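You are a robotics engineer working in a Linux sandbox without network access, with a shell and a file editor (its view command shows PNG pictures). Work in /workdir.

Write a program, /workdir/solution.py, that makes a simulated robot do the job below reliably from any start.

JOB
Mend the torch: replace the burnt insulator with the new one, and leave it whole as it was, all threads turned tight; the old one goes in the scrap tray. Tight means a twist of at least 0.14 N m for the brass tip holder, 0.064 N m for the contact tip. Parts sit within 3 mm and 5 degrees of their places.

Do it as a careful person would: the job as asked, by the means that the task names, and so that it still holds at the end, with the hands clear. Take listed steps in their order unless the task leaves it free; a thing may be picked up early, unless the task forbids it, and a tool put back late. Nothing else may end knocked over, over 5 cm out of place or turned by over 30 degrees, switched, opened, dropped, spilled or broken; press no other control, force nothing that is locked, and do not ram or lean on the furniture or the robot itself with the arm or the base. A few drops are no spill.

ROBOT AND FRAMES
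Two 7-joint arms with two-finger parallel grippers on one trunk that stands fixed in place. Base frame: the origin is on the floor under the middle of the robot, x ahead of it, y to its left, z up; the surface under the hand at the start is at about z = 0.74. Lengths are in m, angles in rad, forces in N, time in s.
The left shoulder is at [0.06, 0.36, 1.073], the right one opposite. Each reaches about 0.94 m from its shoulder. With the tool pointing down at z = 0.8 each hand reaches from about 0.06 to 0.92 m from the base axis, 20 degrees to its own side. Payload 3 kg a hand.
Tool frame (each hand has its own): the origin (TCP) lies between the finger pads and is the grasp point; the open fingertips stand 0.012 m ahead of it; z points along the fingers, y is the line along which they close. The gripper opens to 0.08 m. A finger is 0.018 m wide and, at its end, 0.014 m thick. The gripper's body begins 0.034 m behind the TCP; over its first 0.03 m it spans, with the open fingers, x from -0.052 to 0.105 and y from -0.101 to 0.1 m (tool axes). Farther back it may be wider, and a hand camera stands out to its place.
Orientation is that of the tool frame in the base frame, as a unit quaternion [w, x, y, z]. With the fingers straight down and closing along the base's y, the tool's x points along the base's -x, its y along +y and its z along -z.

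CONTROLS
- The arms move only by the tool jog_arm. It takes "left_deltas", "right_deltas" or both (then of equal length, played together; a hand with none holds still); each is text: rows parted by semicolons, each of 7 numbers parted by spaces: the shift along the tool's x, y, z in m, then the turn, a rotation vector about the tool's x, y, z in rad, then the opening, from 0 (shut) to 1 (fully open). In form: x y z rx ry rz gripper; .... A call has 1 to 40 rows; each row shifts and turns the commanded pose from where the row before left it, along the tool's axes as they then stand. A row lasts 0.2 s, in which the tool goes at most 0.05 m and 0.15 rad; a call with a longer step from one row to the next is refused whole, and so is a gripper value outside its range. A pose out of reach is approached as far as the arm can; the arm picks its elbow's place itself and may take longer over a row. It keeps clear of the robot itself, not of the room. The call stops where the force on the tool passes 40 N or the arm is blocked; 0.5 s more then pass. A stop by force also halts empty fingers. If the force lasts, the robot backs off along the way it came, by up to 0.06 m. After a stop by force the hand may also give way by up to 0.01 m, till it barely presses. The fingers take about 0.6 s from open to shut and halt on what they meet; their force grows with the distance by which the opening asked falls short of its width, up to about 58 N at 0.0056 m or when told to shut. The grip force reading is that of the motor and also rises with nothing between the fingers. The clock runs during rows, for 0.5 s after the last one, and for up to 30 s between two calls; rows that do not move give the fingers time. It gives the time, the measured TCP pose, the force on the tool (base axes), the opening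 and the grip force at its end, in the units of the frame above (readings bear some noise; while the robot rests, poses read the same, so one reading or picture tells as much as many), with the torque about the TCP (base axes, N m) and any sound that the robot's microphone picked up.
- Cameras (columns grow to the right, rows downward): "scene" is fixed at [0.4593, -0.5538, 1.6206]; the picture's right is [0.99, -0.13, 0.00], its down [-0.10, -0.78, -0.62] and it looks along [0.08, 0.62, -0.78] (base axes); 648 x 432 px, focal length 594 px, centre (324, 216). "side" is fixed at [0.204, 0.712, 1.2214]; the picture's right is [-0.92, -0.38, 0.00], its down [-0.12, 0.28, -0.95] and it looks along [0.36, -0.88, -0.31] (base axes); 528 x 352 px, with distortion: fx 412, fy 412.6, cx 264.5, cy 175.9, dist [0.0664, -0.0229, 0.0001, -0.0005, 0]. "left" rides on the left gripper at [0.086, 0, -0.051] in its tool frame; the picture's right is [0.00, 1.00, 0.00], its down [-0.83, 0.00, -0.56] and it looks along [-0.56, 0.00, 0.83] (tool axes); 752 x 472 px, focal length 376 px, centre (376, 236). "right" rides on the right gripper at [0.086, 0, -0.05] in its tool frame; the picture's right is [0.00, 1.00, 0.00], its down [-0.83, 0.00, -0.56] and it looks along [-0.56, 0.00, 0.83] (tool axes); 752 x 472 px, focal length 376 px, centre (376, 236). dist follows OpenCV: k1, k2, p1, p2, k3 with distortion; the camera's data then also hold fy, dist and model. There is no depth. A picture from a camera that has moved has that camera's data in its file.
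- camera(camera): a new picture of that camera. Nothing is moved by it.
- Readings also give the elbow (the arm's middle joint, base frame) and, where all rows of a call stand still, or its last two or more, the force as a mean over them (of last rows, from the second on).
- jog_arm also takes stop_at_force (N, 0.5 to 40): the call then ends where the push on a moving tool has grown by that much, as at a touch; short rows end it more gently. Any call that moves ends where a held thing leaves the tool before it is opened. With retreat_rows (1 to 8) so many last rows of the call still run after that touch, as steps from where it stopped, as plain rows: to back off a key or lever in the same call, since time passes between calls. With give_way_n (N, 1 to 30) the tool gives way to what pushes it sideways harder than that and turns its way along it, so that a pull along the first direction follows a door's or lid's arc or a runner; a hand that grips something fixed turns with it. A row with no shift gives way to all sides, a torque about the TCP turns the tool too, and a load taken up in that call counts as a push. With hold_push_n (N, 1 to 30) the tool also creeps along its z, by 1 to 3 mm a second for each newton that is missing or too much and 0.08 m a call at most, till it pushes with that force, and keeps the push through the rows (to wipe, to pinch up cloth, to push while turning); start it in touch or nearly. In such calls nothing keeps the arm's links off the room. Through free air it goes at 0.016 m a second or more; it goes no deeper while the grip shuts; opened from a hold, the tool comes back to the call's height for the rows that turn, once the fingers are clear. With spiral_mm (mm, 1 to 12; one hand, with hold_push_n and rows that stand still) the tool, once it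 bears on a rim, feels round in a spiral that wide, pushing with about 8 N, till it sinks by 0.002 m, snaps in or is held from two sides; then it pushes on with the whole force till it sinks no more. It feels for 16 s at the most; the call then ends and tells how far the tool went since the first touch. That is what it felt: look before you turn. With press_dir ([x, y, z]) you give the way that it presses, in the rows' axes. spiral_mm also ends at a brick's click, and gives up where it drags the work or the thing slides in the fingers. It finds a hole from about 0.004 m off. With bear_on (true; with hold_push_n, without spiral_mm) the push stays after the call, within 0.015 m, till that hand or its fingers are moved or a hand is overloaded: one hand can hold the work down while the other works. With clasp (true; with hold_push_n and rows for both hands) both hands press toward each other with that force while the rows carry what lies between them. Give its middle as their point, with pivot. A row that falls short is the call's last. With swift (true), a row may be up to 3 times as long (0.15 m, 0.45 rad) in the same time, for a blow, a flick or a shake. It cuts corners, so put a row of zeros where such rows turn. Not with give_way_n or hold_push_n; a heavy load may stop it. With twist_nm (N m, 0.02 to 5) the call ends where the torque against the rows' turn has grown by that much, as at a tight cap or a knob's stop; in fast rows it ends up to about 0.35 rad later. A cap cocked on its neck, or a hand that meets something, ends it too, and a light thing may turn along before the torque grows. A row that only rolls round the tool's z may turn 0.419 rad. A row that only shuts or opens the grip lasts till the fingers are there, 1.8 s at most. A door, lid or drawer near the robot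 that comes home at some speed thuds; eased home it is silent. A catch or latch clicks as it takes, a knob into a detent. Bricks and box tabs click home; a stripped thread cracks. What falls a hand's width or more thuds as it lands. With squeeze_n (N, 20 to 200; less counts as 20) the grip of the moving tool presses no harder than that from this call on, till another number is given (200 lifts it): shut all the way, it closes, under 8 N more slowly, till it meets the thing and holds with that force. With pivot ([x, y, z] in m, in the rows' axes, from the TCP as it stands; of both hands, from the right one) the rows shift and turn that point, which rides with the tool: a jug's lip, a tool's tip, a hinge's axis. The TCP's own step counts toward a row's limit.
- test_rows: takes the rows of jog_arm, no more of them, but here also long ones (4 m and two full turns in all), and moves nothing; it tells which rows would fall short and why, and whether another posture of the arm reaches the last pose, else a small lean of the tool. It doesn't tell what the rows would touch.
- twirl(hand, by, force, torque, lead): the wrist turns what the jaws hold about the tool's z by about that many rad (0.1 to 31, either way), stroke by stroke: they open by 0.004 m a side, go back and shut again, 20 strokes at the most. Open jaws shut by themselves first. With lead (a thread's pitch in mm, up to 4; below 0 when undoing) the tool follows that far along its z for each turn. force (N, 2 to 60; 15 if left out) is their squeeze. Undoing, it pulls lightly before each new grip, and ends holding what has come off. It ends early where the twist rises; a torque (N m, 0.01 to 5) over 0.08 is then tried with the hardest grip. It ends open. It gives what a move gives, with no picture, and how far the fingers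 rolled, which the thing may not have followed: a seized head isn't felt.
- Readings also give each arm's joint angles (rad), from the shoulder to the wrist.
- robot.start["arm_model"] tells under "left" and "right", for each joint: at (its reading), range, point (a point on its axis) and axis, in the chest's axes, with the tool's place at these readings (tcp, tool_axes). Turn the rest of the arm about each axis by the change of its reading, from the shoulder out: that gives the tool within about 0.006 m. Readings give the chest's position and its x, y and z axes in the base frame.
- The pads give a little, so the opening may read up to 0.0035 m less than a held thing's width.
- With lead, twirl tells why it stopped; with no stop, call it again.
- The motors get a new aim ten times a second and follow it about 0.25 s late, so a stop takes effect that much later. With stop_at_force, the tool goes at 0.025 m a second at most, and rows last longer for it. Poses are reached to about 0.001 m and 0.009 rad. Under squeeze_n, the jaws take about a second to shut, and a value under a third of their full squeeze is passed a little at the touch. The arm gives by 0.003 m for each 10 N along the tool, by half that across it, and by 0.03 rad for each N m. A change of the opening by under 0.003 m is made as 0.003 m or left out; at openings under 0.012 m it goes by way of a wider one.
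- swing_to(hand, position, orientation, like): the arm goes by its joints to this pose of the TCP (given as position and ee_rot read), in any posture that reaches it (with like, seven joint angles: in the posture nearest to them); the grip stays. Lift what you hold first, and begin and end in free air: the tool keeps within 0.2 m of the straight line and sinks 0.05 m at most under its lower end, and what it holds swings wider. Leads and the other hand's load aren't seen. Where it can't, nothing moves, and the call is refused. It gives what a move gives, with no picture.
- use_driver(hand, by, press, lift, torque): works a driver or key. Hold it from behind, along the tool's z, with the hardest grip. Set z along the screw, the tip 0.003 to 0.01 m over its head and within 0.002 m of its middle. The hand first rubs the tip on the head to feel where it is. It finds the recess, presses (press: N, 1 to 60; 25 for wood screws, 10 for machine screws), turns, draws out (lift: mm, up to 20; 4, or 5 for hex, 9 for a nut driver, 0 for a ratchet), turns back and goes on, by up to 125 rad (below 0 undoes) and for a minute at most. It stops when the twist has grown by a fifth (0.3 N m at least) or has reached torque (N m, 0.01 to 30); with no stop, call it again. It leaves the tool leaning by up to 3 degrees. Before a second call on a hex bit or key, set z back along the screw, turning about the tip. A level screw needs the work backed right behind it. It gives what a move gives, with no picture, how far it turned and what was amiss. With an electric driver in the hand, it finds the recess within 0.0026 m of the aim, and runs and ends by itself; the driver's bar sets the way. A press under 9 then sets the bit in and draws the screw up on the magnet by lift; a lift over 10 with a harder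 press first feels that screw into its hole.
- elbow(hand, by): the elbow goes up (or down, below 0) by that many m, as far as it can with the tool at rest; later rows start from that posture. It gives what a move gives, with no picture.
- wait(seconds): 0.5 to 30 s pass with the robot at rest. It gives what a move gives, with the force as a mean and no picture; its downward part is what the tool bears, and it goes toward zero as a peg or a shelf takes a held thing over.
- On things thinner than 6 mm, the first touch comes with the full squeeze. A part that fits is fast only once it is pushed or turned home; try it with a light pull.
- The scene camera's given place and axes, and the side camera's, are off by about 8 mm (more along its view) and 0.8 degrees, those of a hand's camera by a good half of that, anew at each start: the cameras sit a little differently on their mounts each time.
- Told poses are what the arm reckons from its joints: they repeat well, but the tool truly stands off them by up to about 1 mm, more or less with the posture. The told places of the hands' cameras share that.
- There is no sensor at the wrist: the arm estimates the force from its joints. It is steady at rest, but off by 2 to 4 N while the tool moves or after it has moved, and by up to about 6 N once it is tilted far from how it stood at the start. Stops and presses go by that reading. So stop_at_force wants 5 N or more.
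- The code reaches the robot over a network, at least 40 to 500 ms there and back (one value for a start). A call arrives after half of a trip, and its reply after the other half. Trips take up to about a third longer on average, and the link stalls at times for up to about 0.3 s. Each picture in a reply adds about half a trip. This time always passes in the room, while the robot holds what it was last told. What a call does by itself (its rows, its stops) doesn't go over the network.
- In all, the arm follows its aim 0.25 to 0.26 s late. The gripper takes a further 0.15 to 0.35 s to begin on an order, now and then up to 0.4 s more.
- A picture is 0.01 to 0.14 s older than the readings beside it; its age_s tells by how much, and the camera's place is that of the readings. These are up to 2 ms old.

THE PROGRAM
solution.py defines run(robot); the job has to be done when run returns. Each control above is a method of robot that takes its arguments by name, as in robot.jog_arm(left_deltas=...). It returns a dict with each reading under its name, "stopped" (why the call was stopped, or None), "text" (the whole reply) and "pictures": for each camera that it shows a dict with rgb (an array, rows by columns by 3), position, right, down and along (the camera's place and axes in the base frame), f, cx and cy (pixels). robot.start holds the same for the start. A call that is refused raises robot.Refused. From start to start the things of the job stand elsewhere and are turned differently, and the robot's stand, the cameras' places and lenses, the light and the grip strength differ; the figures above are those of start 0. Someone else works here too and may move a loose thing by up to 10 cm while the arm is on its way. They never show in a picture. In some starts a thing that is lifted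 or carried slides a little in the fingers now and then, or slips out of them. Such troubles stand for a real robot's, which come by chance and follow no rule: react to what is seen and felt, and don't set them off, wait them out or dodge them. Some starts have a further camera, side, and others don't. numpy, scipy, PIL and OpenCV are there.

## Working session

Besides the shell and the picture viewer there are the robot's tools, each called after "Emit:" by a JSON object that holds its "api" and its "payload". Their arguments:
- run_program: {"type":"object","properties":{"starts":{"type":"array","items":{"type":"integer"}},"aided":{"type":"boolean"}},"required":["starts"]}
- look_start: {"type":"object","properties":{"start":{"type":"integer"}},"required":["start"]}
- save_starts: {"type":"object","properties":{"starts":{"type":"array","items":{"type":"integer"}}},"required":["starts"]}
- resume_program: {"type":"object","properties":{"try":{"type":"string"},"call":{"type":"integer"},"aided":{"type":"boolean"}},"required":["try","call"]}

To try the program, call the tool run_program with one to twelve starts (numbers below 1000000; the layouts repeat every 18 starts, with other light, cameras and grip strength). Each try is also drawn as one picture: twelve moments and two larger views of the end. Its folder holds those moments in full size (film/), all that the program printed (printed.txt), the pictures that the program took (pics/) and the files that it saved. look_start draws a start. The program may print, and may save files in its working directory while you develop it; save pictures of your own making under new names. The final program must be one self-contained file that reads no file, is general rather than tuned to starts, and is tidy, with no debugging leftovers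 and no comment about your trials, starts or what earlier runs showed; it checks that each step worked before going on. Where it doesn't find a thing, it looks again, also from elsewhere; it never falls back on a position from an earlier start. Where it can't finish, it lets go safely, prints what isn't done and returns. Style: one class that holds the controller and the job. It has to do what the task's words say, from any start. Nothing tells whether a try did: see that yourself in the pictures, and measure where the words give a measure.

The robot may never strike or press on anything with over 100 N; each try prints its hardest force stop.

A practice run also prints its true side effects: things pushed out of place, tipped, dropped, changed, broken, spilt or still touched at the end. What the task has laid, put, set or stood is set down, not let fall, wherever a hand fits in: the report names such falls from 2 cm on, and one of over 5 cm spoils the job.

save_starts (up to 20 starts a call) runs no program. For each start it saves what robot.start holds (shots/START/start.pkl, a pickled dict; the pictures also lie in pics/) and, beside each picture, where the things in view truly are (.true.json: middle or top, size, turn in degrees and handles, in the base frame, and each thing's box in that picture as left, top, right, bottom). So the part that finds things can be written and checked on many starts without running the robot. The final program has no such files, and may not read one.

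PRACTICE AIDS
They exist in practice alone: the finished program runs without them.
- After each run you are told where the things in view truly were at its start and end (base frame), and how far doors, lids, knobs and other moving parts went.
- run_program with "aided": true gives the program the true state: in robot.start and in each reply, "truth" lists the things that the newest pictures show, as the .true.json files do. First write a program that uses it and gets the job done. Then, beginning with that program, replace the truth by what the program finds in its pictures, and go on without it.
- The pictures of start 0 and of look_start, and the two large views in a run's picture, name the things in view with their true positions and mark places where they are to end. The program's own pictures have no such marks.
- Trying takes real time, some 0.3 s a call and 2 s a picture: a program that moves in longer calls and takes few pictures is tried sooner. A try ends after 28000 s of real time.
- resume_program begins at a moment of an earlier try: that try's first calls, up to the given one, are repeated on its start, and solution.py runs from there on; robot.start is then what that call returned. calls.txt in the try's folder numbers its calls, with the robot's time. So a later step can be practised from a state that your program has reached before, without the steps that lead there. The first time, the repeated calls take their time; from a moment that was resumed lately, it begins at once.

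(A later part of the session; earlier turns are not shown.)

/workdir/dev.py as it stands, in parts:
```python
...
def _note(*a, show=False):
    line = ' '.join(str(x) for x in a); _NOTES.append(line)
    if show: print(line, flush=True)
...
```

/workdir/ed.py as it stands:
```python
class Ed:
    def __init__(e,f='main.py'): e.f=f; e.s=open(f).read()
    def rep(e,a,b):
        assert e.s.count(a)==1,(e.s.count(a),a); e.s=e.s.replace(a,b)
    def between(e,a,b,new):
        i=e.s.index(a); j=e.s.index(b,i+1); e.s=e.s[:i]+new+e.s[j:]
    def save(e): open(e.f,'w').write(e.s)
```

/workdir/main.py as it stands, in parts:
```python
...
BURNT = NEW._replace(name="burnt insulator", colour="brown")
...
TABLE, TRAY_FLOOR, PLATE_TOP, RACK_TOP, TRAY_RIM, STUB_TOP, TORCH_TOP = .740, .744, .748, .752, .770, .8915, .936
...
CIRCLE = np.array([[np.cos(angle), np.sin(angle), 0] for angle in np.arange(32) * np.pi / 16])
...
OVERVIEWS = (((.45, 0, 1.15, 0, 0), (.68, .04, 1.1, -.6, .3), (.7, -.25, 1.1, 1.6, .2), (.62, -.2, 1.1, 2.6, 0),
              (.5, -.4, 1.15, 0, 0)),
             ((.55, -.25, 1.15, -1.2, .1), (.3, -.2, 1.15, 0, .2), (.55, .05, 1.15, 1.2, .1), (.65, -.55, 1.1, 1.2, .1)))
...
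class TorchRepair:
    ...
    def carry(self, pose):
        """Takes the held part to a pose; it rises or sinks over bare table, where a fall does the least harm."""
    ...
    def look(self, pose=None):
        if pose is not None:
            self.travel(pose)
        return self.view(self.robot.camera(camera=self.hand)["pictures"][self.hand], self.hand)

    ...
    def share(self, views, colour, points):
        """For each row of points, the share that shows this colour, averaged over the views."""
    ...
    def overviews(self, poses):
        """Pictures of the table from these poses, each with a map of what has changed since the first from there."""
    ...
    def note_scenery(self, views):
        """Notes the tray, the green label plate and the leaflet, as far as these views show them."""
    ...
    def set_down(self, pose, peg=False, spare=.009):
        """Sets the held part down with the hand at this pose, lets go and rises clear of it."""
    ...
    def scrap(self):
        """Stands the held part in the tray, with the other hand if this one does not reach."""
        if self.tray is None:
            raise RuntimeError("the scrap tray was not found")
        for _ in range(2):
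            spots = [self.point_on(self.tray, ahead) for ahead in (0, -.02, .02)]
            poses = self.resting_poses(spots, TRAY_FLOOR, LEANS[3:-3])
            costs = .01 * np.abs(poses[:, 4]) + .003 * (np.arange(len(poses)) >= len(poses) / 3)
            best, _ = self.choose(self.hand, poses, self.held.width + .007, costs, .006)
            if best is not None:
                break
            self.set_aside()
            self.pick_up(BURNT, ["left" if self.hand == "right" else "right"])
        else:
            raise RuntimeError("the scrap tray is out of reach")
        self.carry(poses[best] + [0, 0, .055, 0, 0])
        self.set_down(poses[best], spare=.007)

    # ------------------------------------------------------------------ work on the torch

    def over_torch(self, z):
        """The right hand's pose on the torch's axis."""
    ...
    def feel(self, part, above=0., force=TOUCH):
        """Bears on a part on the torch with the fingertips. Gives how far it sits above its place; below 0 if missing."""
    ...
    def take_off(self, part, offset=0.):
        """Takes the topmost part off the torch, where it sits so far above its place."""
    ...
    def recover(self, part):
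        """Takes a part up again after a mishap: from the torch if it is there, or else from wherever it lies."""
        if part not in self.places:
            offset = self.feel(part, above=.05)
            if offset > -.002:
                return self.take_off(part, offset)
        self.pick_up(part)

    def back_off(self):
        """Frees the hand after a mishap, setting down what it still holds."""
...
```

```bash
cd /workdir; cat > rw6.py <<'E'
from ed import Ed
e=Ed()
e.rep('''        self.carry(poses[best] + [0, 0, .055, 0, 0])
        self.set_down(poses[best], spare=.007)
''','''        self.carry(poses[best] + [0, 0, .055, 0, 0])
        self.set_down(poses[best], spare=.007)
        round_it = np.r_[self.places[BURNT].foot[:2], TRAY_FLOOR] + .022 * CIRCLE
        if self.share([self.look()], "table", round_it) > .1:
            raise RuntimeError("the scrap tray is not where it was")
''')
e.rep('''        if part not in self.places:
            offset = self.feel(part, above=.05)
            if offset > -.002:
                return self.take_off(part, offset)
''','''        if part not in self.places:
            offset = self.feel(part, above=.05)
            if offset > -.002:
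                return self.take_off(part, offset)
        elif part is BURNT:
            self.note_scenery(self.overviews(OVERVIEWS[0]))
''')
e.save()
E
python3 rw6.py; cat > exp_slip.py <<'E'


# ---- practice only: lets go of carried parts at random moments, to exercise the recovery
def _experiment(job, spy):
    rng = np.random.default_rng(int(abs(spy.start['right_position'][0]) * 1e4) + int(spy.start['pictures']['right']['rgb'].sum()) % 100000)
    real = spy.r; state = dict(left=None)
    class Dropper:
        def __getattr__(s, name): return getattr(real, name)
        def jog_arm(s, **k):
            key = job.hand + '_deltas'
            if state['left'] is not None and job.held and job.gap[job.hand] == 0 and 'hold_push_n' not in k:
                rows = [r.split() for r in k[key].split(';')]
                for i, r in enumerate(rows):
                    state['left'] -= np.linalg.norm([float(x) for x in r[:3]])
                    if state['left'] < 0:
                        state['left'] = None
                        rows = rows[:i + 2]
                        for r2 in rows[i:]: r2[6] = str((job.held.width + .006) / .08)
                        out = real.jog_arm(**{key: ';'.join(' '.join(r) for r in rows)})
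                        real.wait(seconds=.5)
                        out = real.jog_arm(**{key: '0 0 0 0 0 0 0'})
                        _note('DROP', len(spy.log), job.held.part.name, np.array(out[job.hand + '_position']), show=True)
                        return dict(out, stopped='the held thing left the tool')
            return real.jog_arm(**k)
    spy.r = Dropper()
    transfer = job.transfer
    def wrapped(*a):
        state['left'] = rng.uniform(0, .5) if rng.random() < _CHANCE else None
        return transfer(*a)
    job.transfer = wrapped
_CHANCE = .5
E
cat main.py dev.py exp_slip.py > solution.py; python3 -c "import solution"
```

```text
(no output)
```

Emit:
{"api": "run_program", "payload": {"starts": [10,11,12,9,0,2,3,7], "aided": true}}

```text
start 10: the program ran to its end; ended at 2192 s after 1030 calls; force stops 0; side effects: none; picture: runs/020_start10/film.png
truly, at the start (base frame, m): new insulator middle [0.75, -0.093, 0.755], turned -74.0 degrees; steel nozzle ring middle [0.64, -0.15, 0.861], turned -90.0 degrees; contact tip middle [0.64, -0.15, 0.917], turned -90.0 degrees; gas nozzle middle [0.64, -0.15, 0.902], turned -90.0 degrees; burnt insulator middle [0.64, -0.15, 0.855], turned -90.0 degrees; torch scrap top [0.554, 0.045, 0.744], turned 75.0 degrees; scrap tray middle [0.554, 0.045, 0.755], turned 75.0 degrees
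truly, at the end (base frame, m): new insulator middle [0.75, -0.093, 0.755], turned -74.0 degrees; steel nozzle ring middle [0.52, -0.092, 0.756], turned -98.0 degrees; gas diffuser middle [0.639, -0.315, 0.761], turned -113.0 degrees; brass tip holder middle [0.639, -0.371, 0.764], turned 37.0 degrees; contact tip middle [0.639, -0.371, 0.786], turned 37.0 degrees; gas nozzle middle [0.639, -0.48, 0.786], turned -141.0 degrees; burnt insulator middle [0.52, -0.092, 0.75], turned -100.0 degrees; torch scrap top [0.554, 0.045, 0.744], turned 75.0 degrees
DROP 38 gas nozzle [ 0.5735 -0.1939  0.994 ]
  [39 t=75] set_down/carry/travel/go [] the held thing left the tool
Mishap: the gas nozzle slipped out of the fingers
  [77 t=157] set_down/carry/travel/go ['heard: thud'] stopped in row 4 (right hand): the held thing left the tool; the commanded pose is now the measured one
Mishap: the gas nozzle slipped out of the fingers
DROP 170 tip holder [ 0.6139 -0.3238  0.7995]
  [171 t=363] set_down/carry/travel/go [] the held thing left the tool
Mishap: the tip holder slipped out of the fingers
Mishap: the tip holder could not be picked up
Mishap: the tip holder could not be picked up
DROP 581 diffuser [ 0.6213 -0.2951  0.7928]
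  [582 t=1239] set_down/carry/travel/go [] the held thing left the tool
Mishap: the diffuser slipped out of the fingers
Mishap: the burnt insulator could not be gripped on the torch
Mishap: the burnt insulator lies where no hand can take it
Mishap: the burnt insulator lies where no hand can take it
Mishap: the burnt insulator lies where no hand can take it
Mishap: the burnt insulator lies where no hand can take it
Stopped: the burnt insulator could not be brought to its place. Not done: scrap the burnt insulator, fit the new insulator, put the nozzle ring back, put the diffuser back, put the tip holder back, put the gas nozzle back.
calls 1024 time 2191.7 cpu 362

start 11: the program ran to its end; ended at 1873 s after 870 calls; force stops 0; side effects: none; picture: runs/020_start11/film.png
truly, at the start (base frame, m): new insulator middle [0.811, 0.055, 0.75], turned -80.0 degrees; steel nozzle ring middle [0.74, -0.2, 0.861], turned -90.0 degrees; contact tip middle [0.74, -0.2, 0.917], turned -90.0 degrees; gas nozzle middle [0.74, -0.2, 0.902], turned -90.0 degrees; burnt insulator middle [0.74, -0.2, 0.855], turned -90.0 degrees; torch scrap top [0.648, 0.049, 0.744], turned -87.0 degrees
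truly, at the end (base frame, m): new insulator middle [0.504, -0.047, 0.75], turned -166.0 degrees; steel nozzle ring middle [0.74, -0.308, 0.757], turned 123.0 degrees; gas diffuser middle [0.739, -0.366, 0.761], turned -121.0 degrees; brass tip holder middle [0.74, -0.42, 0.764], turned -48.0 degrees; contact tip middle [0.74, -0.42, 0.786], turned -48.0 degrees; gas nozzle middle [0.74, -0.53, 0.786], turned -138.0 degrees; burnt insulator middle [0.649, 0.05, 0.754], turned -169.0 degrees; torch scrap top [0.648, 0.049, 0.744], turned -87.0 degrees
Mishap: the diffuser could not be gripped on the torch
DROP 135 nozzle ring [ 0.6641 -0.2721  0.7898]
  [136 t=269] set_down/carry/travel/go [] the held thing left the tool
Mishap: the nozzle ring slipped out of the fingers
DROP 282 burnt insulator [0.6493 0.0494 0.8153]
  [283 t=583] scrap/carry/travel/go [] the held thing left the tool
Mishap: the burnt insulator slipped out of the fingers
Mishap: the new insulator could not be picked up
Mishap: the new insulator could not be picked up
Mishap: the new insulator could not be picked up
Mishap: the new insulator could not be picked up
Mishap: the new insulator could not be picked up
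Stopped: the new insulator could not be brought to its place. Not done: fit the new insulator, put the nozzle ring back, put the diffuser back, put the tip holder back, put the gas nozzle back.
calls 866 time 1872.7 cpu 272

start 12: the program ran to its end; ended at 1387 s after 644 calls; force stops 0; side effects: none; picture: runs/020_start12/film.png
truly, at the start (base frame, m): new insulator middle [0.723, 0.19, 0.75], turned 145.0 degrees; steel nozzle ring middle [0.69, -0.05, 0.861], turned -90.0 degrees; contact tip middle [0.69, -0.05, 0.917], turned -90.0 degrees; gas nozzle middle [0.69, -0.05, 0.902], turned -90.0 degrees; burnt insulator middle [0.69, -0.05, 0.855], turned -90.0 degrees; torch scrap top [0.574, 0.175, 0.744], turned -81.0 degrees; scrap tray middle [0.574, 0.175, 0.755], turned -81.0 degrees
truly, at the end (base frame, m): new insulator middle [0.69, -0.05, 0.855], turned 121.0 degrees; steel nozzle ring middle [0.69, -0.05, 0.861], turned -66.0 degrees; gas nozzle middle [0.69, -0.05, 0.901], turned -86.0 degrees; burnt insulator middle [0.573, 0.177, 0.754], turned -141.0 degrees
DROP 38 gas nozzle [ 0.6529 -0.089   0.9962]
  [39 t=81] set_down/carry/travel/go [] the held thing left the tool
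Mishap: the gas nozzle slipped out of the fingers
DROP 129 tip holder [ 0.5995 -0.1118  0.7983]
  [130 t=285] set_down/carry/travel/go [] the held thing left the tool
Mishap: the right hand met something on its way
  [132 t=289] run/run/back_off/go [] stopped in row 4 (right hand): the held thing left the tool; the commanded pose is now the measured one
Mishap: the tip holder slipped out of the fingers
DROP 183 diffuser [ 0.7759 -0.1599  0.8154]
  [184 t=400] set_down/carry/travel/go [] the held thing left the tool
Mishap: the diffuser slipped out of the fingers
DROP 252 burnt insulator [0.616  0.0318 0.8153]
  [253 t=541] scrap/carry/travel/go [] the held thing left the tool
Mishap: the burnt insulator slipped out of the fingers
DROP 346 new insulator [0.677  0.1118 0.8003]
  [347 t=749] set_down/carry/travel/go [] the held thing left the tool
Mishap: the new insulator slipped out of the fingers
DROP 426 nozzle ring [ 0.6446 -0.0808  0.9259]
  [427 t=933] put_on/carry/travel/go [] the held thing left the tool
Mishap: the nozzle ring slipped out of the fingers
The torch is mended and the burnt insulator is in the scrap tray.
calls 632 time 1387.0 cpu 90

start 9: the program ran to its end; ended at 638 s after 317 calls; force stops 0; side effects: none; picture: runs/020_start9/film.png
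truly, at the start (base frame, m): new insulator middle [0.798, -0.033, 0.75], turned 134.0 degrees; steel nozzle ring middle [0.69, -0.15, 0.861], turned -90.0 degrees; contact tip middle [0.69, -0.15, 0.917], turned -90.0 degrees; gas nozzle middle [0.69, -0.15, 0.902], turned -90.0 degrees; burnt insulator middle [0.69, -0.15, 0.855], turned -90.0 degrees; torch scrap top [0.678, 0.132, 0.744], turned -76.0 degrees; scrap tray middle [0.678, 0.132, 0.755], turned -76.0 degrees
truly, at the end (base frame, m): new insulator middle [0.798, -0.033, 0.75], turned 134.0 degrees; steel nozzle ring middle [0.69, -0.26, 0.757], turned -120.0 degrees; gas diffuser middle [0.69, -0.315, 0.761], turned -34.0 degrees; brass tip holder middle [0.691, -0.37, 0.764], turned -24.0 degrees; contact tip middle [0.691, -0.37, 0.786], turned -24.0 degrees; gas nozzle middle [0.69, -0.48, 0.786], turned -137.0 degrees; burnt insulator middle [0.68, 0.055, 0.753], turned 7.0 degrees; torch scrap top [0.678, 0.132, 0.744], turned -76.0 degrees
DROP 79 tip holder [ 0.6005 -0.2079  0.9376]
  [80 t=158] set_down/carry/travel/go [] the held thing left the tool
Mishap: the tip holder slipped out of the fingers
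DROP 132 diffuser [ 0.7073 -0.3022  0.7923]
  [133 t=268] set_down/carry/travel/go [] the held thing left the tool
Mishap: the diffuser slipped out of the fingers
DROP 223 burnt insulator [0.6509 0.0287 0.8178]
  [224 t=448] scrap/carry/travel/go [] the held thing left the tool
Mishap: the burnt insulator slipped out of the fingers
Mishap: the burnt insulator lies where no hand can take it
Mishap: the burnt insulator lies where no hand can take it
Mishap: the burnt insulator lies where no hand can take it
Mishap: the burnt insulator lies where no hand can take it
Stopped: the burnt insulator could not be brought to its place. Not done: scrap the burnt insulator, fit the new insulator, put the nozzle ring back, put the diffuser back, put the tip holder back, put the gas nozzle back.
calls 311 time 638.0 cpu 59

start 0: the program ran to its end; ended at 859 s after 446 calls; force stops 1, the hardest at 40 N; side effects: none; picture: runs/020_start0/film.png
truly, at the start (base frame, m): new insulator middle [0.57, -0.001, 0.75], turned 67.0 degrees; steel nozzle ring middle [0.59, -0.1, 0.861], turned -90.0 degrees; contact tip middle [0.59, -0.1, 0.917], turned -90.0 degrees; gas nozzle middle [0.59, -0.1, 0.902], turned -90.0 degrees; burnt insulator middle [0.59, -0.1, 0.855], turned -90.0 degrees; torch scrap top [0.467, 0.049, 0.744], turned 2.0 degrees
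truly, at the end (base frame, m): new insulator middle [0.59, -0.1, 0.855], turned 172.0 degrees; steel nozzle ring middle [0.59, -0.099, 0.861], turned -56.0 degrees; contact tip middle [0.59, -0.1, 0.917], turned 10.0 degrees; gas nozzle middle [0.59, -0.1, 0.901], turned -90.0 degrees; burnt insulator middle [0.468, 0.05, 0.754], turned -87.0 degrees; torch scrap top [0.467, 0.049, 0.744], turned 2.0 degrees
DROP 80 tip holder [ 0.5039 -0.1759  0.8215]
  [81 t=150] set_down/carry/travel/go [] the held thing left the tool
Mishap: the tip holder slipped out of the fingers
  [154 t=284] park/set_down/let_go/set_gap [] stopped in row 1 (right hand): the force on the tool passed its limit at 40 N (the readings are from after the
DROP 213 nozzle ring [ 0.657  -0.2082  0.7978]
  [214 t=396] put_on/carry/travel/go [] the held thing left the tool
Mishap: the nozzle ring slipped out of the fingers
Mishap: the diffuser is not where it was left
DROP 306 tip holder [ 0.5381 -0.1456  0.9331]
  [307 t=571] put_on/carry/travel/go [] the held thing left the tool
Mishap: the tip holder slipped out of the fingers
The torch is mended and the burnt insulator is in the scrap tray.
calls 440 time 859.2 cpu 50

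start 2: the program ran to its end; ended at 707 s after 378 calls; force stops 0; side effects: none; picture: runs/020_start2/film.png
truly, at the start (base frame, m): new insulator middle [0.629, -0.068, 0.75], turned -157.0 degrees; steel nozzle ring middle [0.74, -0.15, 0.861], turned -90.0 degrees; contact tip middle [0.74, -0.15, 0.917], turned -90.0 degrees; gas nozzle middle [0.74, -0.15, 0.902], turned -90.0 degrees; burnt insulator middle [0.74, -0.15, 0.855], turned -90.0 degrees; torch scrap top [0.677, 0.144, 0.744], turned -112.0 degrees; scrap tray middle [0.677, 0.144, 0.755], turned -112.0 degrees
truly, at the end (base frame, m): new insulator middle [0.74, -0.15, 0.855], turned -146.0 degrees; steel nozzle ring middle [0.74, -0.15, 0.861], turned -73.0 degrees; contact tip middle [0.74, -0.15, 0.917], turned -30.0 degrees; gas nozzle middle [0.741, -0.15, 0.901], turned -90.0 degrees; burnt insulator middle [0.678, 0.142, 0.754], turned -102.0 degrees; torch scrap top [0.677, 0.144, 0.744], turned -112.0 degrees
DROP 36 gas nozzle [ 0.7403 -0.1499  0.9857]
  [37 t=67] run/run/take_off/go [] the held thing left the tool
Mishap: the gas nozzle slipped out of the fingers
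DROP 134 nozzle ring [ 0.6941 -0.2336  0.7906]
  [135 t=246] set_down/carry/travel/go [] the held thing left the tool
Mishap: the nozzle ring slipped out of the fingers
The torch is mended and the burnt insulator is in the scrap tray.
calls 374 time 706.6 cpu 26

start 3: the program ran to its end; ended at 1700 s after 812 calls; force stops 0; side effects: none; picture: runs/020_start3/film.png
truly, at the start (base frame, m): new insulator middle [0.677, -0.225, 0.75], turned -141.0 degrees; steel nozzle ring middle [0.64, -0.15, 0.861], turned -90.0 degrees; contact tip middle [0.64, -0.15, 0.917], turned -90.0 degrees; gas nozzle middle [0.64, -0.15, 0.902], turned -90.0 degrees; burnt insulator middle [0.64, -0.15, 0.855], turned -90.0 degrees; torch scrap top [0.661, 0.133, 0.744], turned 159.0 degrees
truly, at the end (base frame, m): new insulator middle [0.64, -0.15, 0.855], turned -134.0 degrees; steel nozzle ring middle [0.641, -0.15, 0.861], turned -91.0 degrees; gas diffuser middle [0.64, -0.15, 0.874], turned -179.0 degrees; brass tip holder middle [0.64, -0.15, 0.895], turned -10.0 degrees; contact tip middle [0.64, -0.15, 0.917], turned -10.0 degrees; gas nozzle middle [1.037, -0.267, 0.754], turned -155.0 degrees; burnt insulator middle [0.662, 0.132, 0.754], turned -93.0 degrees; torch scrap top [0.661, 0.133, 0.744], turned 159.0 degrees
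DROP 38 gas nozzle [ 0.5517 -0.2085  0.9938]
  [39 t=78] set_down/carry/travel/go [] the held thing left the tool
Mishap: the gas nozzle slipped out of the fingers
  [89 t=194] set_down/carry/travel/go ['heard: thud'] stopped in row 5 (right hand): the held thing left the tool; the commanded pose is now the measured one
Mishap: the gas nozzle slipped out of the fingers
DROP 196 diffuser [ 0.5957 -0.1786  0.9311]
  [197 t=422] set_down/carry/travel/go [] the held thing left the tool
Mishap: the diffuser slipped out of the fingers
DROP 405 tip holder [ 0.5522 -0.2082  0.9337]
  [406 t=831] put_on/carry/travel/go [] the held thing left the tool
Mishap: the tip holder slipped out of the fingers
DROP 519 gas nozzle [ 0.6596 -0.4293  0.8252]
  [520 t=1091] put_on/carry/travel/go [] the held thing left the tool
Mishap: the gas nozzle slipped out of the fingers
Mishap: the gas nozzle was not found
Mishap: the gas nozzle was not found
Mishap: the gas nozzle was not found
Mishap: the gas nozzle was not found
Stopped: the gas nozzle could not be brought to its place. Not done: put the gas nozzle back.
calls 804 time 1699.6 cpu 187

start 7: the program ran to its end; ended at 945 s after 492 calls; force stops 0; side effects: none; picture: runs/020_start7/film.png
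truly, at the start (base frame, m): new insulator middle [0.708, 0.0, 0.75], turned -71.0 degrees; steel nozzle ring middle [0.59, -0.15, 0.861], turned -90.0 degrees; contact tip middle [0.59, -0.15, 0.917], turned -90.0 degrees; gas nozzle middle [0.59, -0.15, 0.902], turned -90.0 degrees; burnt insulator middle [0.59, -0.15, 0.855], turned -90.0 degrees; torch scrap top [0.473, -0.043, 0.744], turned 155.0 degrees
truly, at the end (base frame, m): new insulator middle [0.59, -0.149, 0.855], turned 137.0 degrees; steel nozzle ring middle [0.59, -0.15, 0.861], turned -91.0 degrees; gas nozzle middle [0.591, -0.149, 0.902], turned 33.0 degrees; burnt insulator middle [0.475, -0.047, 0.754], turned -23.0 degrees; torch scrap top [0.473, -0.043, 0.744], turned 155.0 degrees
DROP 132 burnt insulator [ 0.5472 -0.1788  0.9342]
  [133 t=231] scrap/carry/travel/go [] the held thing left the tool
Mishap: the burnt insulator slipped out of the fingers
DROP 190 new insulator [ 0.6643 -0.0643  0.8301]
  [191 t=347] put_on/carry/travel/go [] the held thing left the tool
Mishap: the new insulator slipped out of the fingers
  [376 t=716] put_on/carry/travel/go [] stopped in row 5 (right hand): the held thing left the tool; the commanded pose is now the measured one
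Mishap: the gas nozzle slipped out of the fingers
DROP 409 gas nozzle [ 0.5223 -0.3899  0.7917]
  [410 t=786] set_down/carry/travel/go [] the held thing left the tool
Mishap: the gas nozzle slipped out of the fingers
  [445] REFUSED swing_to it found no way there; nothing moved
The torch is mended and the burnt insulator is in the scrap tray.
calls 485 time 945.4 cpu 66
```

```bash
cd /workdir; ls; wc -l main.py; sed -n 1,420p main.py
```

```text
dev.py
ds.py
ed.py
exp_drop.py
exp_slip.py
fk.py
last.sh
lg.py
lib.py
main.py
mk.sh
montage.py
o2.py
o3.py
o4.py
o5.py
off.py
old
pics
rp.py
runs
rw1.py
rw2.py
rw3.py
rw4.py
rw5.py
rw6.py
shots
slides.py
sm.py
solution.py
start0
t1.py
t10.py
t11.py
t12.py
t2.py
t3.py
t4.py
t5.py
t6.py
t7.py
t8.py
t9.py
tmp
1222 main.py
"""Mends a welding torch: strips its head onto the rack, scraps the burnt insulator, rebuilds the head on the new one.

A pose is (x, y, z, yaw, lean): the fingers point down, lean about their closing line and turn about the vertical.
"""
from collections import namedtuple
from functools import lru_cache
from itertools import product
from types import SimpleNamespace

import cv2
import numpy as np
from scipy.ndimage import gaussian_filter1d, map_coordinates
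from scipy.optimize import least_squares
from scipy.spatial.transform import Rotation

# rims: (height over its foot, radius); bores: inner radius at foot and top; home: height of its foot on the torch;
# grip: height of the TCP over its foot; probe: (finger gap, height over its foot) at which the fingertips bear on it;
# peg: its place along the rack.
Part = namedtuple("Part", "name colour rims bores home grip probe peg")
NOZZLE = Part("gas nozzle", "copper", ((0, .0134), (.046, .0134), (.069, .0103)), (.0125, .0077),
              .867, .040, (.0135, .069), -.110)
HOLDER = Part("tip holder", "brass", ((0, .0095), (.0125, .0095), (.0125, .0084), (.025, .0084), (.025, .0062),
                                      (.043, .0062), (.051, .0033)), (.0065, 0), .883, .0215, (0., .051), 0.)
DIFFUSER = Part("diffuser", "white", ((0, .0104), (.018, .0104)), (.0078, .0078), .865, .015, (.017, .018), .055)
RING = Part("nozzle ring", "steel", ((0, .0138), (.011, .0138)), (.0108, .0108), .856, .0138, (.0235, .011), .110)
NEW = Part("new insulator", "beige", ((0, .0135), (.011, .0135), (.011, .0103), (.020, .0103)), (.0079, .0078),
           .845, .0165, (.017, .020), None)
BURNT = NEW._replace(name="burnt insulator", colour="brown")
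PARKED = (NOZZLE, HOLDER, DIFFUSER, RING)

TABLE, TRAY_FLOOR, PLATE_TOP, RACK_TOP, TRAY_RIM, STUB_TOP, TORCH_TOP = .740, .744, .748, .752, .770, .8915, .936
RACK_HALF, PLATE_HALF, PLATE_AHEAD, TRAY_HALF = (.135, .022), (.0816, .05), .0516, (.06, .045)
PEG_HEIGHT, RACK_HOLE, MOUTH_RADIUS, LEAFLET_HALF, LEAFLET_SLOPE = .007, -.055, .00785, .211, .54
PITCH, THREAD_LENGTH = .0015, .0045
TIP_GRIP, TIP_WIDTH = .922, .012
HOLDER_TWIST, TIP_TWIST = .16, .085

UP = np.array([0, 0, 1.])
CIRCLE = np.array([[np.cos(angle), np.sin(angle), 0] for angle in np.arange(32) * np.pi / 16])
CELL = .002
MAP = np.insert(np.mgrid[.2:1.:CELL, -.8:.5:CELL], 2, TABLE, axis=0).transpose(1, 2, 0)

SHOULDER = {"left": np.array([.06, .36, 1.073]), "right": np.array([.06, -.36, 1.073])}
YAW_RANGE = {"left": (-3.3, 1.75), "right": (-1.75, 3.3)}
YAWS, LEANS = np.arange(-4.2, 4.3, .1), np.arange(-6, 7) * .15
REST = {"left": (.42, .40, 1.15, 0, 0), "right": (.42, -.40, 1.15, 0, 0)}
OVERVIEWS = (((.45, 0, 1.15, 0, 0), (.68, .04, 1.1, -.6, .3), (.7, -.25, 1.1, 1.6, .2), (.62, -.2, 1.1, 2.6, 0),
              (.5, -.4, 1.15, 0, 0)),
             ((.55, -.25, 1.15, -1.2, .1), (.3, -.2, 1.15, 0, .2), (.55, .05, 1.15, 1.2, .1), (.65, -.55, 1.1, 1.2, .1)))
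FINGERTIP, FULL_SQUEEZE, LIGHT_SQUEEZE, TOUCH, FIRM_PUSH = .012, 200, 22, 6, 26

# Colours, as bounds on the logarithms of red/green, blue/green and green, less those of the table.
COLOURS = {
    "table": ((-.09, .09), (-.07, .07), (-.9, .6)),
    "blue": ((-3, .1), (.35, 3), (-3, 3)),
    "red": ((.5, 5), (-.15, .3), (-3, 3)),
    "green": ((-3, -.4), (-3, -.2), (-3, 3)),
    "paper": ((.14, .32), (-.02, .11), (.1, 3)),
    "copper": ((.45, 2), (-1.2, -.2), (-3, .3)),
    "brass": ((.2, 1), (-1.6, -.25), (-3, .3)),
    "white": ((.12, .28), (0, .13), (-.1, 3)),
    "steel": ((.1, .3), (0, .16), (-.3, 3)),
    "brown": ((.24, .55), (-.15, .05), (-3, -.5)),
    "beige": ((.14, .4), (-.7, -.12), (-.9, 3)),
}


class TorchRepair:
    def __init__(self, robot):
        self.robot = robot
        self.reading = robot.start
        self.hand = "right"
        self.aim = {hand: self.measured(hand) for hand in SHOULDER}
        self.aim_is_exact = {hand: False for hand in SHOULDER}
        self.gap = {hand: .08 for hand in SHOULDER}
        self.mount = {hand: np.zeros(6) for hand in SHOULDER}
        self.calibrated = set()
        self.axis = self.torch = self.rack = self.tray = self.bare = None
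        self.stem = TORCH_TOP
        self.first_maps = {}
        self.missed = []
        self.scenery = {}
        self.places = {}
        self.held = None

    # ------------------------------------------------------------------ moving

    @staticmethod
    def rotation(poses):
        """The tool's axes at a pose, or at each of several."""
        angles = np.asarray(poses, float)[..., 3:5]
        return Rotation.from_euler("ZY", angles + [0, np.pi]).as_matrix()

    @staticmethod
    def bearing(hand, places):
        """The direction from the shoulder to a place."""
        offset = np.asarray(places, float)[..., :2] - SHOULDER[hand][:2]
        return np.arctan2(offset[..., 1], offset[..., 0])

    def measured(self, hand=None):
        hand = hand or self.hand
        position = self.reading[hand + "_position"]
        axes = Rotation.from_quat(np.roll(self.reading[hand + "_ee_rot"], -1)).as_matrix()
        roll = self.reading[hand + "_joint angles"][6]
        rough = self.bearing(hand, position) + (roll if hand == "left" else -roll)
        yaw = rough + (np.arctan2(-axes[0, 1], axes[1, 1]) - rough + np.pi) % (2 * np.pi) - np.pi
        return np.array([*position, yaw, np.arctan2(axes[2, 0], -axes[2, 2])])

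    def flange(self, hand, poses):
        """For each pose: the tool's z, the place of the last joint, and the way square to z from it to the shoulder."""
        along = self.rotation(poses)[:, :, 2]
        flange = poses[:, :3] - .207 * along
        inward = SHOULDER[hand] - flange
        return along, flange, self.unit(inward - (inward * along).sum(1, keepdims=True) * along)

    def reachable(self, hand, poses):
        _, flange, inward = self.flange(hand, poses)
        stretch = np.linalg.norm(flange + .088 * inward - SHOULDER[hand], axis=1)
        roll = poses[:, 3] - self.bearing(hand, poses)
        low, high = YAW_RANGE[hand]
        spare = .3 * np.abs(poses[:, 4])
        return (stretch < .695) & (stretch > .27) & (roll >= low + spare) & (roll <= high - spare)

    def go(self, pose=None, z=None, yaw=None, step=.04, turn=.14, **options):
        """Moves the working hand in a straight line. Tells whether it got there without a stop."""
        start = self.aim[self.hand]
        goal = np.array(start if pose is None else pose, float)
        goal[2] = goal[2] if z is None else z
        goal[3] = goal[3] if yaw is None else yaw
        change = goal - start
        count = max(1, int(np.ceil(max(np.linalg.norm(change[:3]) / step, np.linalg.norm(change[3:]) / turn))))
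        path = np.linspace(start, goal, count + 1)
        axes = self.rotation(path)
        shifts = np.einsum("nij,ni->nj", axes[:-1], np.diff(path[:, :3], axis=0))
        turns = Rotation.from_matrix(axes[:-1].transpose(0, 2, 1) @ axes[1:]).as_rotvec()
        for first in range(0, count, 40):
            self.jog(np.hstack([shifts, turns])[first:first + 40], **options)
            if self.reading["stopped"]:
                gone = (self.measured() - start) @ change / max(change @ change, 1e-12)
                self.aim[self.hand] = start + np.clip(gone, 0, 1) * change
                self.aim_is_exact[self.hand] = False
                return False
        self.aim[self.hand] = goal
        return True

    def jog(self, steps, **options):
        rows = [[*step, self.gap[self.hand] / .08] for step in steps]
        text = ";".join(" ".join(f"{value:.7f}" for value in row) for row in rows)
        self.reading = self.robot.jog_arm(**{self.hand + "_deltas": text}, **options)
        if self.held and self.gap[self.hand] == 0:
            self.check_grip()

    def check_grip(self):
        part = self.held.part
        if "left the tool" in str(self.reading["stopped"]):
            self.reading = dict(self.robot.wait(seconds=2), stopped=self.reading["stopped"])
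        if self.reading[self.hand + "_finger_gap"] < max(.004, 2 * part.rims[-1][1] - .004):
            self.held = None
            raise RuntimeError(f"the {part.name} slipped out of the fingers")

    def reset_aim(self):
        """After a stop the robot's own aim is not known exactly: gives it the present one again, in free air."""
        if not self.aim_is_exact[self.hand]:
            pose = self.aim[self.hand]
            orientation = np.roll(Rotation.from_matrix(self.rotation(pose)).as_quat(), 1)
            try:
                self.reading = self.robot.swing_to(hand=self.hand, position=pose[:3].tolist(), orientation=orientation.tolist(),
                                                   like=list(self.reading[self.hand + "_joint angles"]))
                self.aim_is_exact[self.hand] = True
            except self.robot.Refused:
                self.aim[self.hand] = self.measured()

    def travel(self, pose):
        """Goes to a pose, rising on the way as far as what stands on the table makes it."""
        pose = np.array(pose, float)
        start = self.aim[self.hand]
        path = np.linspace(start, pose, 30)
        height = min(start[2], pose[2])
        while height < 1.3 and np.abs(path[0] - path[-1]).max() > .003:
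            path[:, 2] = height - .015
            if self.clearance(self.hand, path).min() > .012:
                break
            height += .01
        for end in (np.r_[start[:2], max(height, start[2]), start[3:]], np.r_[pose[:2], max(height, pose[2]), pose[3:]], pose):
            if np.abs(end - self.aim[self.hand]).max() > 1e-4:
                if not self.go(end, step=.04 if min(end[2], self.aim[self.hand][2]) > 1 else .028):
                    raise RuntimeError(f"the {self.hand} hand met something on its way")
                if np.linalg.norm(self.measured()[:3] - end[:3]) > .003:
                    self.aim_is_exact[self.hand] = False
                self.reset_aim()

    def carry(self, pose):
        """Takes the held part to a pose; it rises or sinks over bare table, where a fall does the least harm."""
        start = self.aim[self.hand]
        low, high = sorted((start, pose), key=lambda end: end[2])
        if high[2] - low[2] > .08:
            gates = np.array([(*spot, low[2], *high[3:]) for spot in self.bare_spots(.06, (high, .35), (low, .1))])
            usable = self.reachable(self.hand, gates) & (self.clearance(self.hand, gates) > .015)
            if usable.any():
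                self.travel(gates[usable][0])
        self.travel(pose)

    def use(self, hand):
        """Makes this hand the working one, with the other out of its way."""
        if hand != self.hand:
            self.travel(REST[self.hand])
            self.hand = hand

    def set_gap(self, gap):
        if abs(gap - self.gap[self.hand]) > 1e-4:
            self.gap[self.hand] = gap
            self.jog([np.zeros(6)])

    def shut(self, squeeze=FULL_SQUEEZE):
        self.gap[self.hand] = 0.
        self.jog([np.zeros(6)], squeeze_n=squeeze)

    def grips(self, width):
        return -.0045 < self.reading[self.hand + "_finger_gap"] - width < .0015

    def lower(self, z, step=.002, force=TOUCH):
        """Feels its way down to a height. Gives how far above it the hand came to rest."""
        for _ in range(5):
            before = self.measured()[2]
            if self.go(z=z, step=step, stop_at_force=force) or before - self.measured()[2] < .0007:
                break
        return self.measured()[2] - z

    def slip_on(self, z):
        """Lowers the held part over a peg or stem; where it lands on the rim, feels round for the way down."""
        if self.lower(z) > .003:
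            self.jog(np.zeros((2, 6)), hold_push_n=8, spiral_mm=3)
            self.aim[self.hand], self.aim_is_exact[self.hand] = self.measured(), False
            self.lower(z)
        return self.measured()[2] - z

    # ------------------------------------------------------------------ what stands in the way

    @staticmethod
    def point_on(frame, ahead, aside=0.):
        """The place (x, y) that lies so far ahead and to the left in a frame (x, y, heading)."""
        cos, sin = np.cos(frame[2]), np.sin(frame[2])
        return np.array([frame[0] + cos * ahead - sin * aside, frame[1] + sin * ahead + cos * aside])

    def block(self, frame, ahead, aside, half, top, rounding=0.):
        return (*self.point_on(frame, ahead, aside), frame[2], *half, rounding, top)

    def obstacles(self):
        """Upright blocks: x, y, heading, half length, half width, rounding, top."""
        blocks = [block for group in self.scenery.values() for block in group]
        if self.torch is not None:
            blocks += [self.block(self.torch, PLATE_AHEAD, 0, PLATE_HALF, PLATE_TOP),
                       self.block(self.torch, 0, 0, (0, 0), self.stem + .001, .015),
                       self.block(self.torch, .025, 0, (.025, .010), .820),
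                       self.block(self.torch, .062, 0, (.013, .024), .805),
                       self.block(self.torch, .096, 0, (.018, .012), .797, .003),
                       self.block(self.rack, 0, 0, RACK_HALF, RACK_TOP)]
            blocks += [self.block(self.torch, ahead, aside, (0, 0), .7505, .005)
                       for ahead in (-.018, .121) for aside in (-.038, .038)]
            blocks += [self.block(self.rack, part.peg, 0, (0, 0), RACK_TOP + PEG_HEIGHT, part.bores[0] - .001)
                       for part in PARKED]
        for part, place in self.places.items():
            for height, radius in part.rims:
                centre = place.foot + height * place.axis
                top = centre[2] + radius * np.hypot(*place.axis[:2]) + .003
                blocks.append((*centre[:2], 0, 0, 0, radius + .001, top))
        return blocks

    @staticmethod
    def shell(*spans, spacing=.008):
        """Points all over the faces of a box."""
        ticks = [np.linspace(low, high, int(np.ceil(abs(high - low) / spacing)) + 1) for low, high in spans]
        points = np.stack(np.meshgrid(*ticks), -1).reshape(-1, 3)
        return points[np.isclose(points[:, :, None], np.array(spans)).any(axis=(1, 2))]

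    def finger_points(self, gap):
        finger = self.shell((-.009, .009), (0, .0145), (-.034, .012), spacing=.0046)
        finger[:, 1] = gap / 2 + finger[:, 1] * np.interp(finger[:, 2], [-.034, -.006], [1.85, 1])
        return [finger, finger * [1, -1, 1]]

    def hand_points(self, gap):
        """The outside of the gripper and its camera, in the tool's axes."""
        palm = self.shell((-.021, .021), (-.103, .103), (-.1, -.034), spacing=.011)
        palm[:, 0] *= np.interp(palm[:, 2], [-.065, -.034], [1.5, 1])
        return np.vstack([*self.finger_points(gap), palm,
                          self.shell((-.053, -.029), (-.019, .019), (-.09, -.045), spacing=.015),
                          self.shell((.072, .114), (-.02, .02), (-.09, -.047), spacing=.014),
                          self.shell((.03, .08), (-.008, .008), (-.1, -.07), spacing=.016),
                          self.shell((-.05, .05), (-.05, .05), (-.24, -.1), spacing=.022)])

    @staticmethod
    def rim_points(part, foot, axis):
        """Points round the rims of a part."""
        first = np.cross(axis, [.01, 1, .02] if abs(axis[1]) < .9 else [1, 0, 0])
        first /= np.linalg.norm(first)
        ring = CIRCLE[::2] @ [first, np.cross(axis, first), axis]
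        return np.vstack([foot + height * axis + radius * ring for height, radius in part.rims])

    def room(self, points, blocks):
        """How far each point is from the nearest block. A gap over a top counts sixfold, as heights are well known."""
        room = 6 * (points[..., 2] - TABLE)
        flat = points.reshape(-1, 3)
        low, high = flat.min(0), flat.max(0)
        for x, y, heading, half_length, half_width, rounding, top in blocks:
            span = np.hypot(half_length, half_width) + rounding + .1
            if low[2] > top + .02 or (low[:2] - span > (x, y)).any() or (high[:2] + span < (x, y)).any():
                continue
            near = points[..., 2] < top + .02
            dx, dy, dz = (points[near] - (x, y, top)).T
            ahead = np.abs(dx * np.cos(heading) + dy * np.sin(heading)) - half_length
            aside = np.abs(dy * np.cos(heading) - dx * np.sin(heading)) - half_width
            beside = np.hypot(ahead.clip(0), aside.clip(0)) + np.maximum(ahead, aside).clip(None, 0) - rounding
            room[near] = np.minimum(room[near], np.maximum(beside, 6 * dz))
        return room

    def wrist_points(self, hand, poses):
        """For each pose, points on the underside of the wrist, wherever the elbow may swivel it."""
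        along, flange, inward = self.flange(hand, poses)
        points = [((radius + .056 * np.sin(tilt)) * np.cos(turn), (radius + .056 * np.sin(tilt)) * np.sin(turn),
                   .056 * np.cos(tilt)) for radius, first, last in ((.088, -.9, 1), (.12, 0, 1.7))
                  for turn in np.arange(first, last, .17) for tilt in np.arange(-.8, 2, .4)]
        return flange[:, None] + np.array(points) @ np.stack([inward, np.cross(along, inward), along], axis=1)

    def clearance(self, hand, poses, gap=None):
        """For each pose, the room round hand and wrist: with the fingers at this gap, or else as they are, load and all."""
        if gap is None and self.held:
            points = np.vstack([self.hand_points(self.held.width),
                                self.rim_points(self.held.part, self.held.foot, self.held.axis)])
        else:
            points = self.hand_points(self.gap[hand] if gap is None else gap)
        points = poses[:, None, :3] + points @ self.rotation(poses).transpose(0, 2, 1)
        return self.room(np.hstack([points, self.wrist_points(hand, poses)]), self.obstacles()).min(1)

    def choose(self, hand, poses, gaps, costs, enough):
        """The index and merit of the pose in reach that best weighs clearance, up to enough, against cost."""
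        gaps = np.broadcast_to(gaps, len(poses))
        costs = costs + .0003 * np.abs(poses[:, 3] - self.bearing(hand, poses) - np.mean(YAW_RANGE[hand]))
        within = np.flatnonzero(self.reachable(hand, poses))
        order = within[np.argsort(costs[within])]
        merits = np.full(len(poses), -np.inf)
        for chunk in np.split(order, np.arange(150, len(order), 150)):
            if not len(chunk) or merits.max() > enough - costs[chunk[0]]:
                break
            for gap in np.unique(gaps[chunk]):
                some = chunk[gaps[chunk] == gap]
                fingers = np.vstack(self.finger_points(gap)) @ self.rotation(poses[some]).transpose(0, 2, 1)
                some = some[self.room(poses[some, None, :3] + fingers, self.obstacles()).min(1) > .0005]
                if len(some):
                    room = self.clearance(hand, poses[some], gap)
                    merit = np.minimum(room, enough) + .03 * np.minimum(room, .04) - costs[some]
                    merits[some] = np.where(room > .0005, merit, -np.inf)
        return (int(merits.argmax()) if np.isfinite(merits.max()) else None), merits.max()

    def bare_spots(self, room, *pulls):
        """Places on the bare table, best first: with this much room round them and near the poses that pull."""
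        spots = MAP[::8, ::8, :2].reshape(-1, 2)
        merits = np.minimum(self.bare[::8, ::8].ravel(), room)
        merits = merits - sum(weight * np.linalg.norm(spots - pose[:2], axis=1) for pose, weight in pulls)
        return spots[np.argsort(-merits)[:80]]

    # ------------------------------------------------------------------ seeing

    def view(self, picture, hand):
        logs = np.log(cv2.GaussianBlur(picture["rgb"].astype(np.float32), (0, 0), .7) + 4)
        tint = np.dstack([logs[..., 0] - logs[..., 1], logs[..., 2] - logs[..., 1], logs[..., 1]])
        sample = tint[::4, ::4].reshape(-1, 3)
        greenish = sample[(np.abs(sample[:, 0] + .25) < .15) & (np.abs(sample[:, 1] + .13) < .12)]
        table = np.median(greenish, axis=0) if len(greenish) > 200 else np.array([-.2, -.1, 4.7])
        axes = Rotation.from_matrix(np.column_stack([picture[key] for key in ("right", "down", "along")])).as_matrix()
        view = SimpleNamespace(hand=hand, rgb=picture["rgb"].astype(np.float32), tint=tint - table.astype(np.float32),
                               origin=np.array(picture["position"]), axes=axes, focal=picture["f"],
                               centre=np.array([picture["cx"], picture["cy"]]) - .5, pose=self.measured(hand))
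        own = self.finger_points(self.reading[hand + "_finger_gap"])
        if self.held and hand == self.hand:
            own.append(self.rim_points(self.held.part, self.held.foot, self.held.axis))
        view.clear = self.apart_from(view, [view.pose[:3] + points @ self.rotation(view.pose).T for points in own], 25)
        view.inside = cv2.erode(view.clear, np.ones((7, 7)), borderValue=0)
        return view

    def apart_from(self, view, bodies, margin):
        """The mask of a view without these bodies, each given by points on it, and so many pixels round them."""
        mask = np.ones(view.rgb.shape[:2], np.uint8)
        for points in bodies:
            cv2.fillConvexPoly(mask, cv2.convexHull(self.project(view, points).clip(-2e4, 2e4).astype(np.int32)), 0)
        return cv2.erode(mask, np.ones((2 * margin + 1,) * 2))

    def look(self, pose=None):
        if pose is not None:
            self.travel(pose)
        return self.view(self.robot.camera(camera=self.hand)["pictures"][self.hand], self.hand)

    def camera(self, view, mount=None):
        mount = self.mount[view.hand] if mount is None else mount
        return view.origin + view.axes @ mount[:3], view.axes @ Rotation.from_rotvec(mount[3:]).as_matrix()

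    def project(self, view, points, mount=None):
        origin, axes = self.camera(view, mount)
        local = (np.asarray(points) - origin) @ axes
        return local[..., :2] / local[..., 2:].clip(.005) * view.focal + view.centre

    def on_level(self, view, pixels, z):
        """Where the lines of sight through these pixels meet a height."""
        origin, axes = self.camera(view)
        rays = np.insert((np.asarray(pixels, float) - view.centre) / view.focal, 2, 1, axis=-1) @ axes.T
        return origin + rays * (z - origin[2]) / rays[..., 2:].clip(None, -1e-3)

    @staticmethod
    def in_view(view, pixels):
        return map_coordinates(view.inside, [pixels[..., 1], pixels[..., 0]], order=0) > 0

    @staticmethod
    def sample(image, pixels):
        return map_coordinates(image, [pixels[..., 1], pixels[..., 0]], order=1, mode="nearest")

    @staticmethod
    def mask(view, colour):
        low, high = np.array(COLOURS[colour]).T
        return ((view.tint > low) & (view.tint < high)).all(-1) * view.clear

    def share(self, views, colour, points):
```

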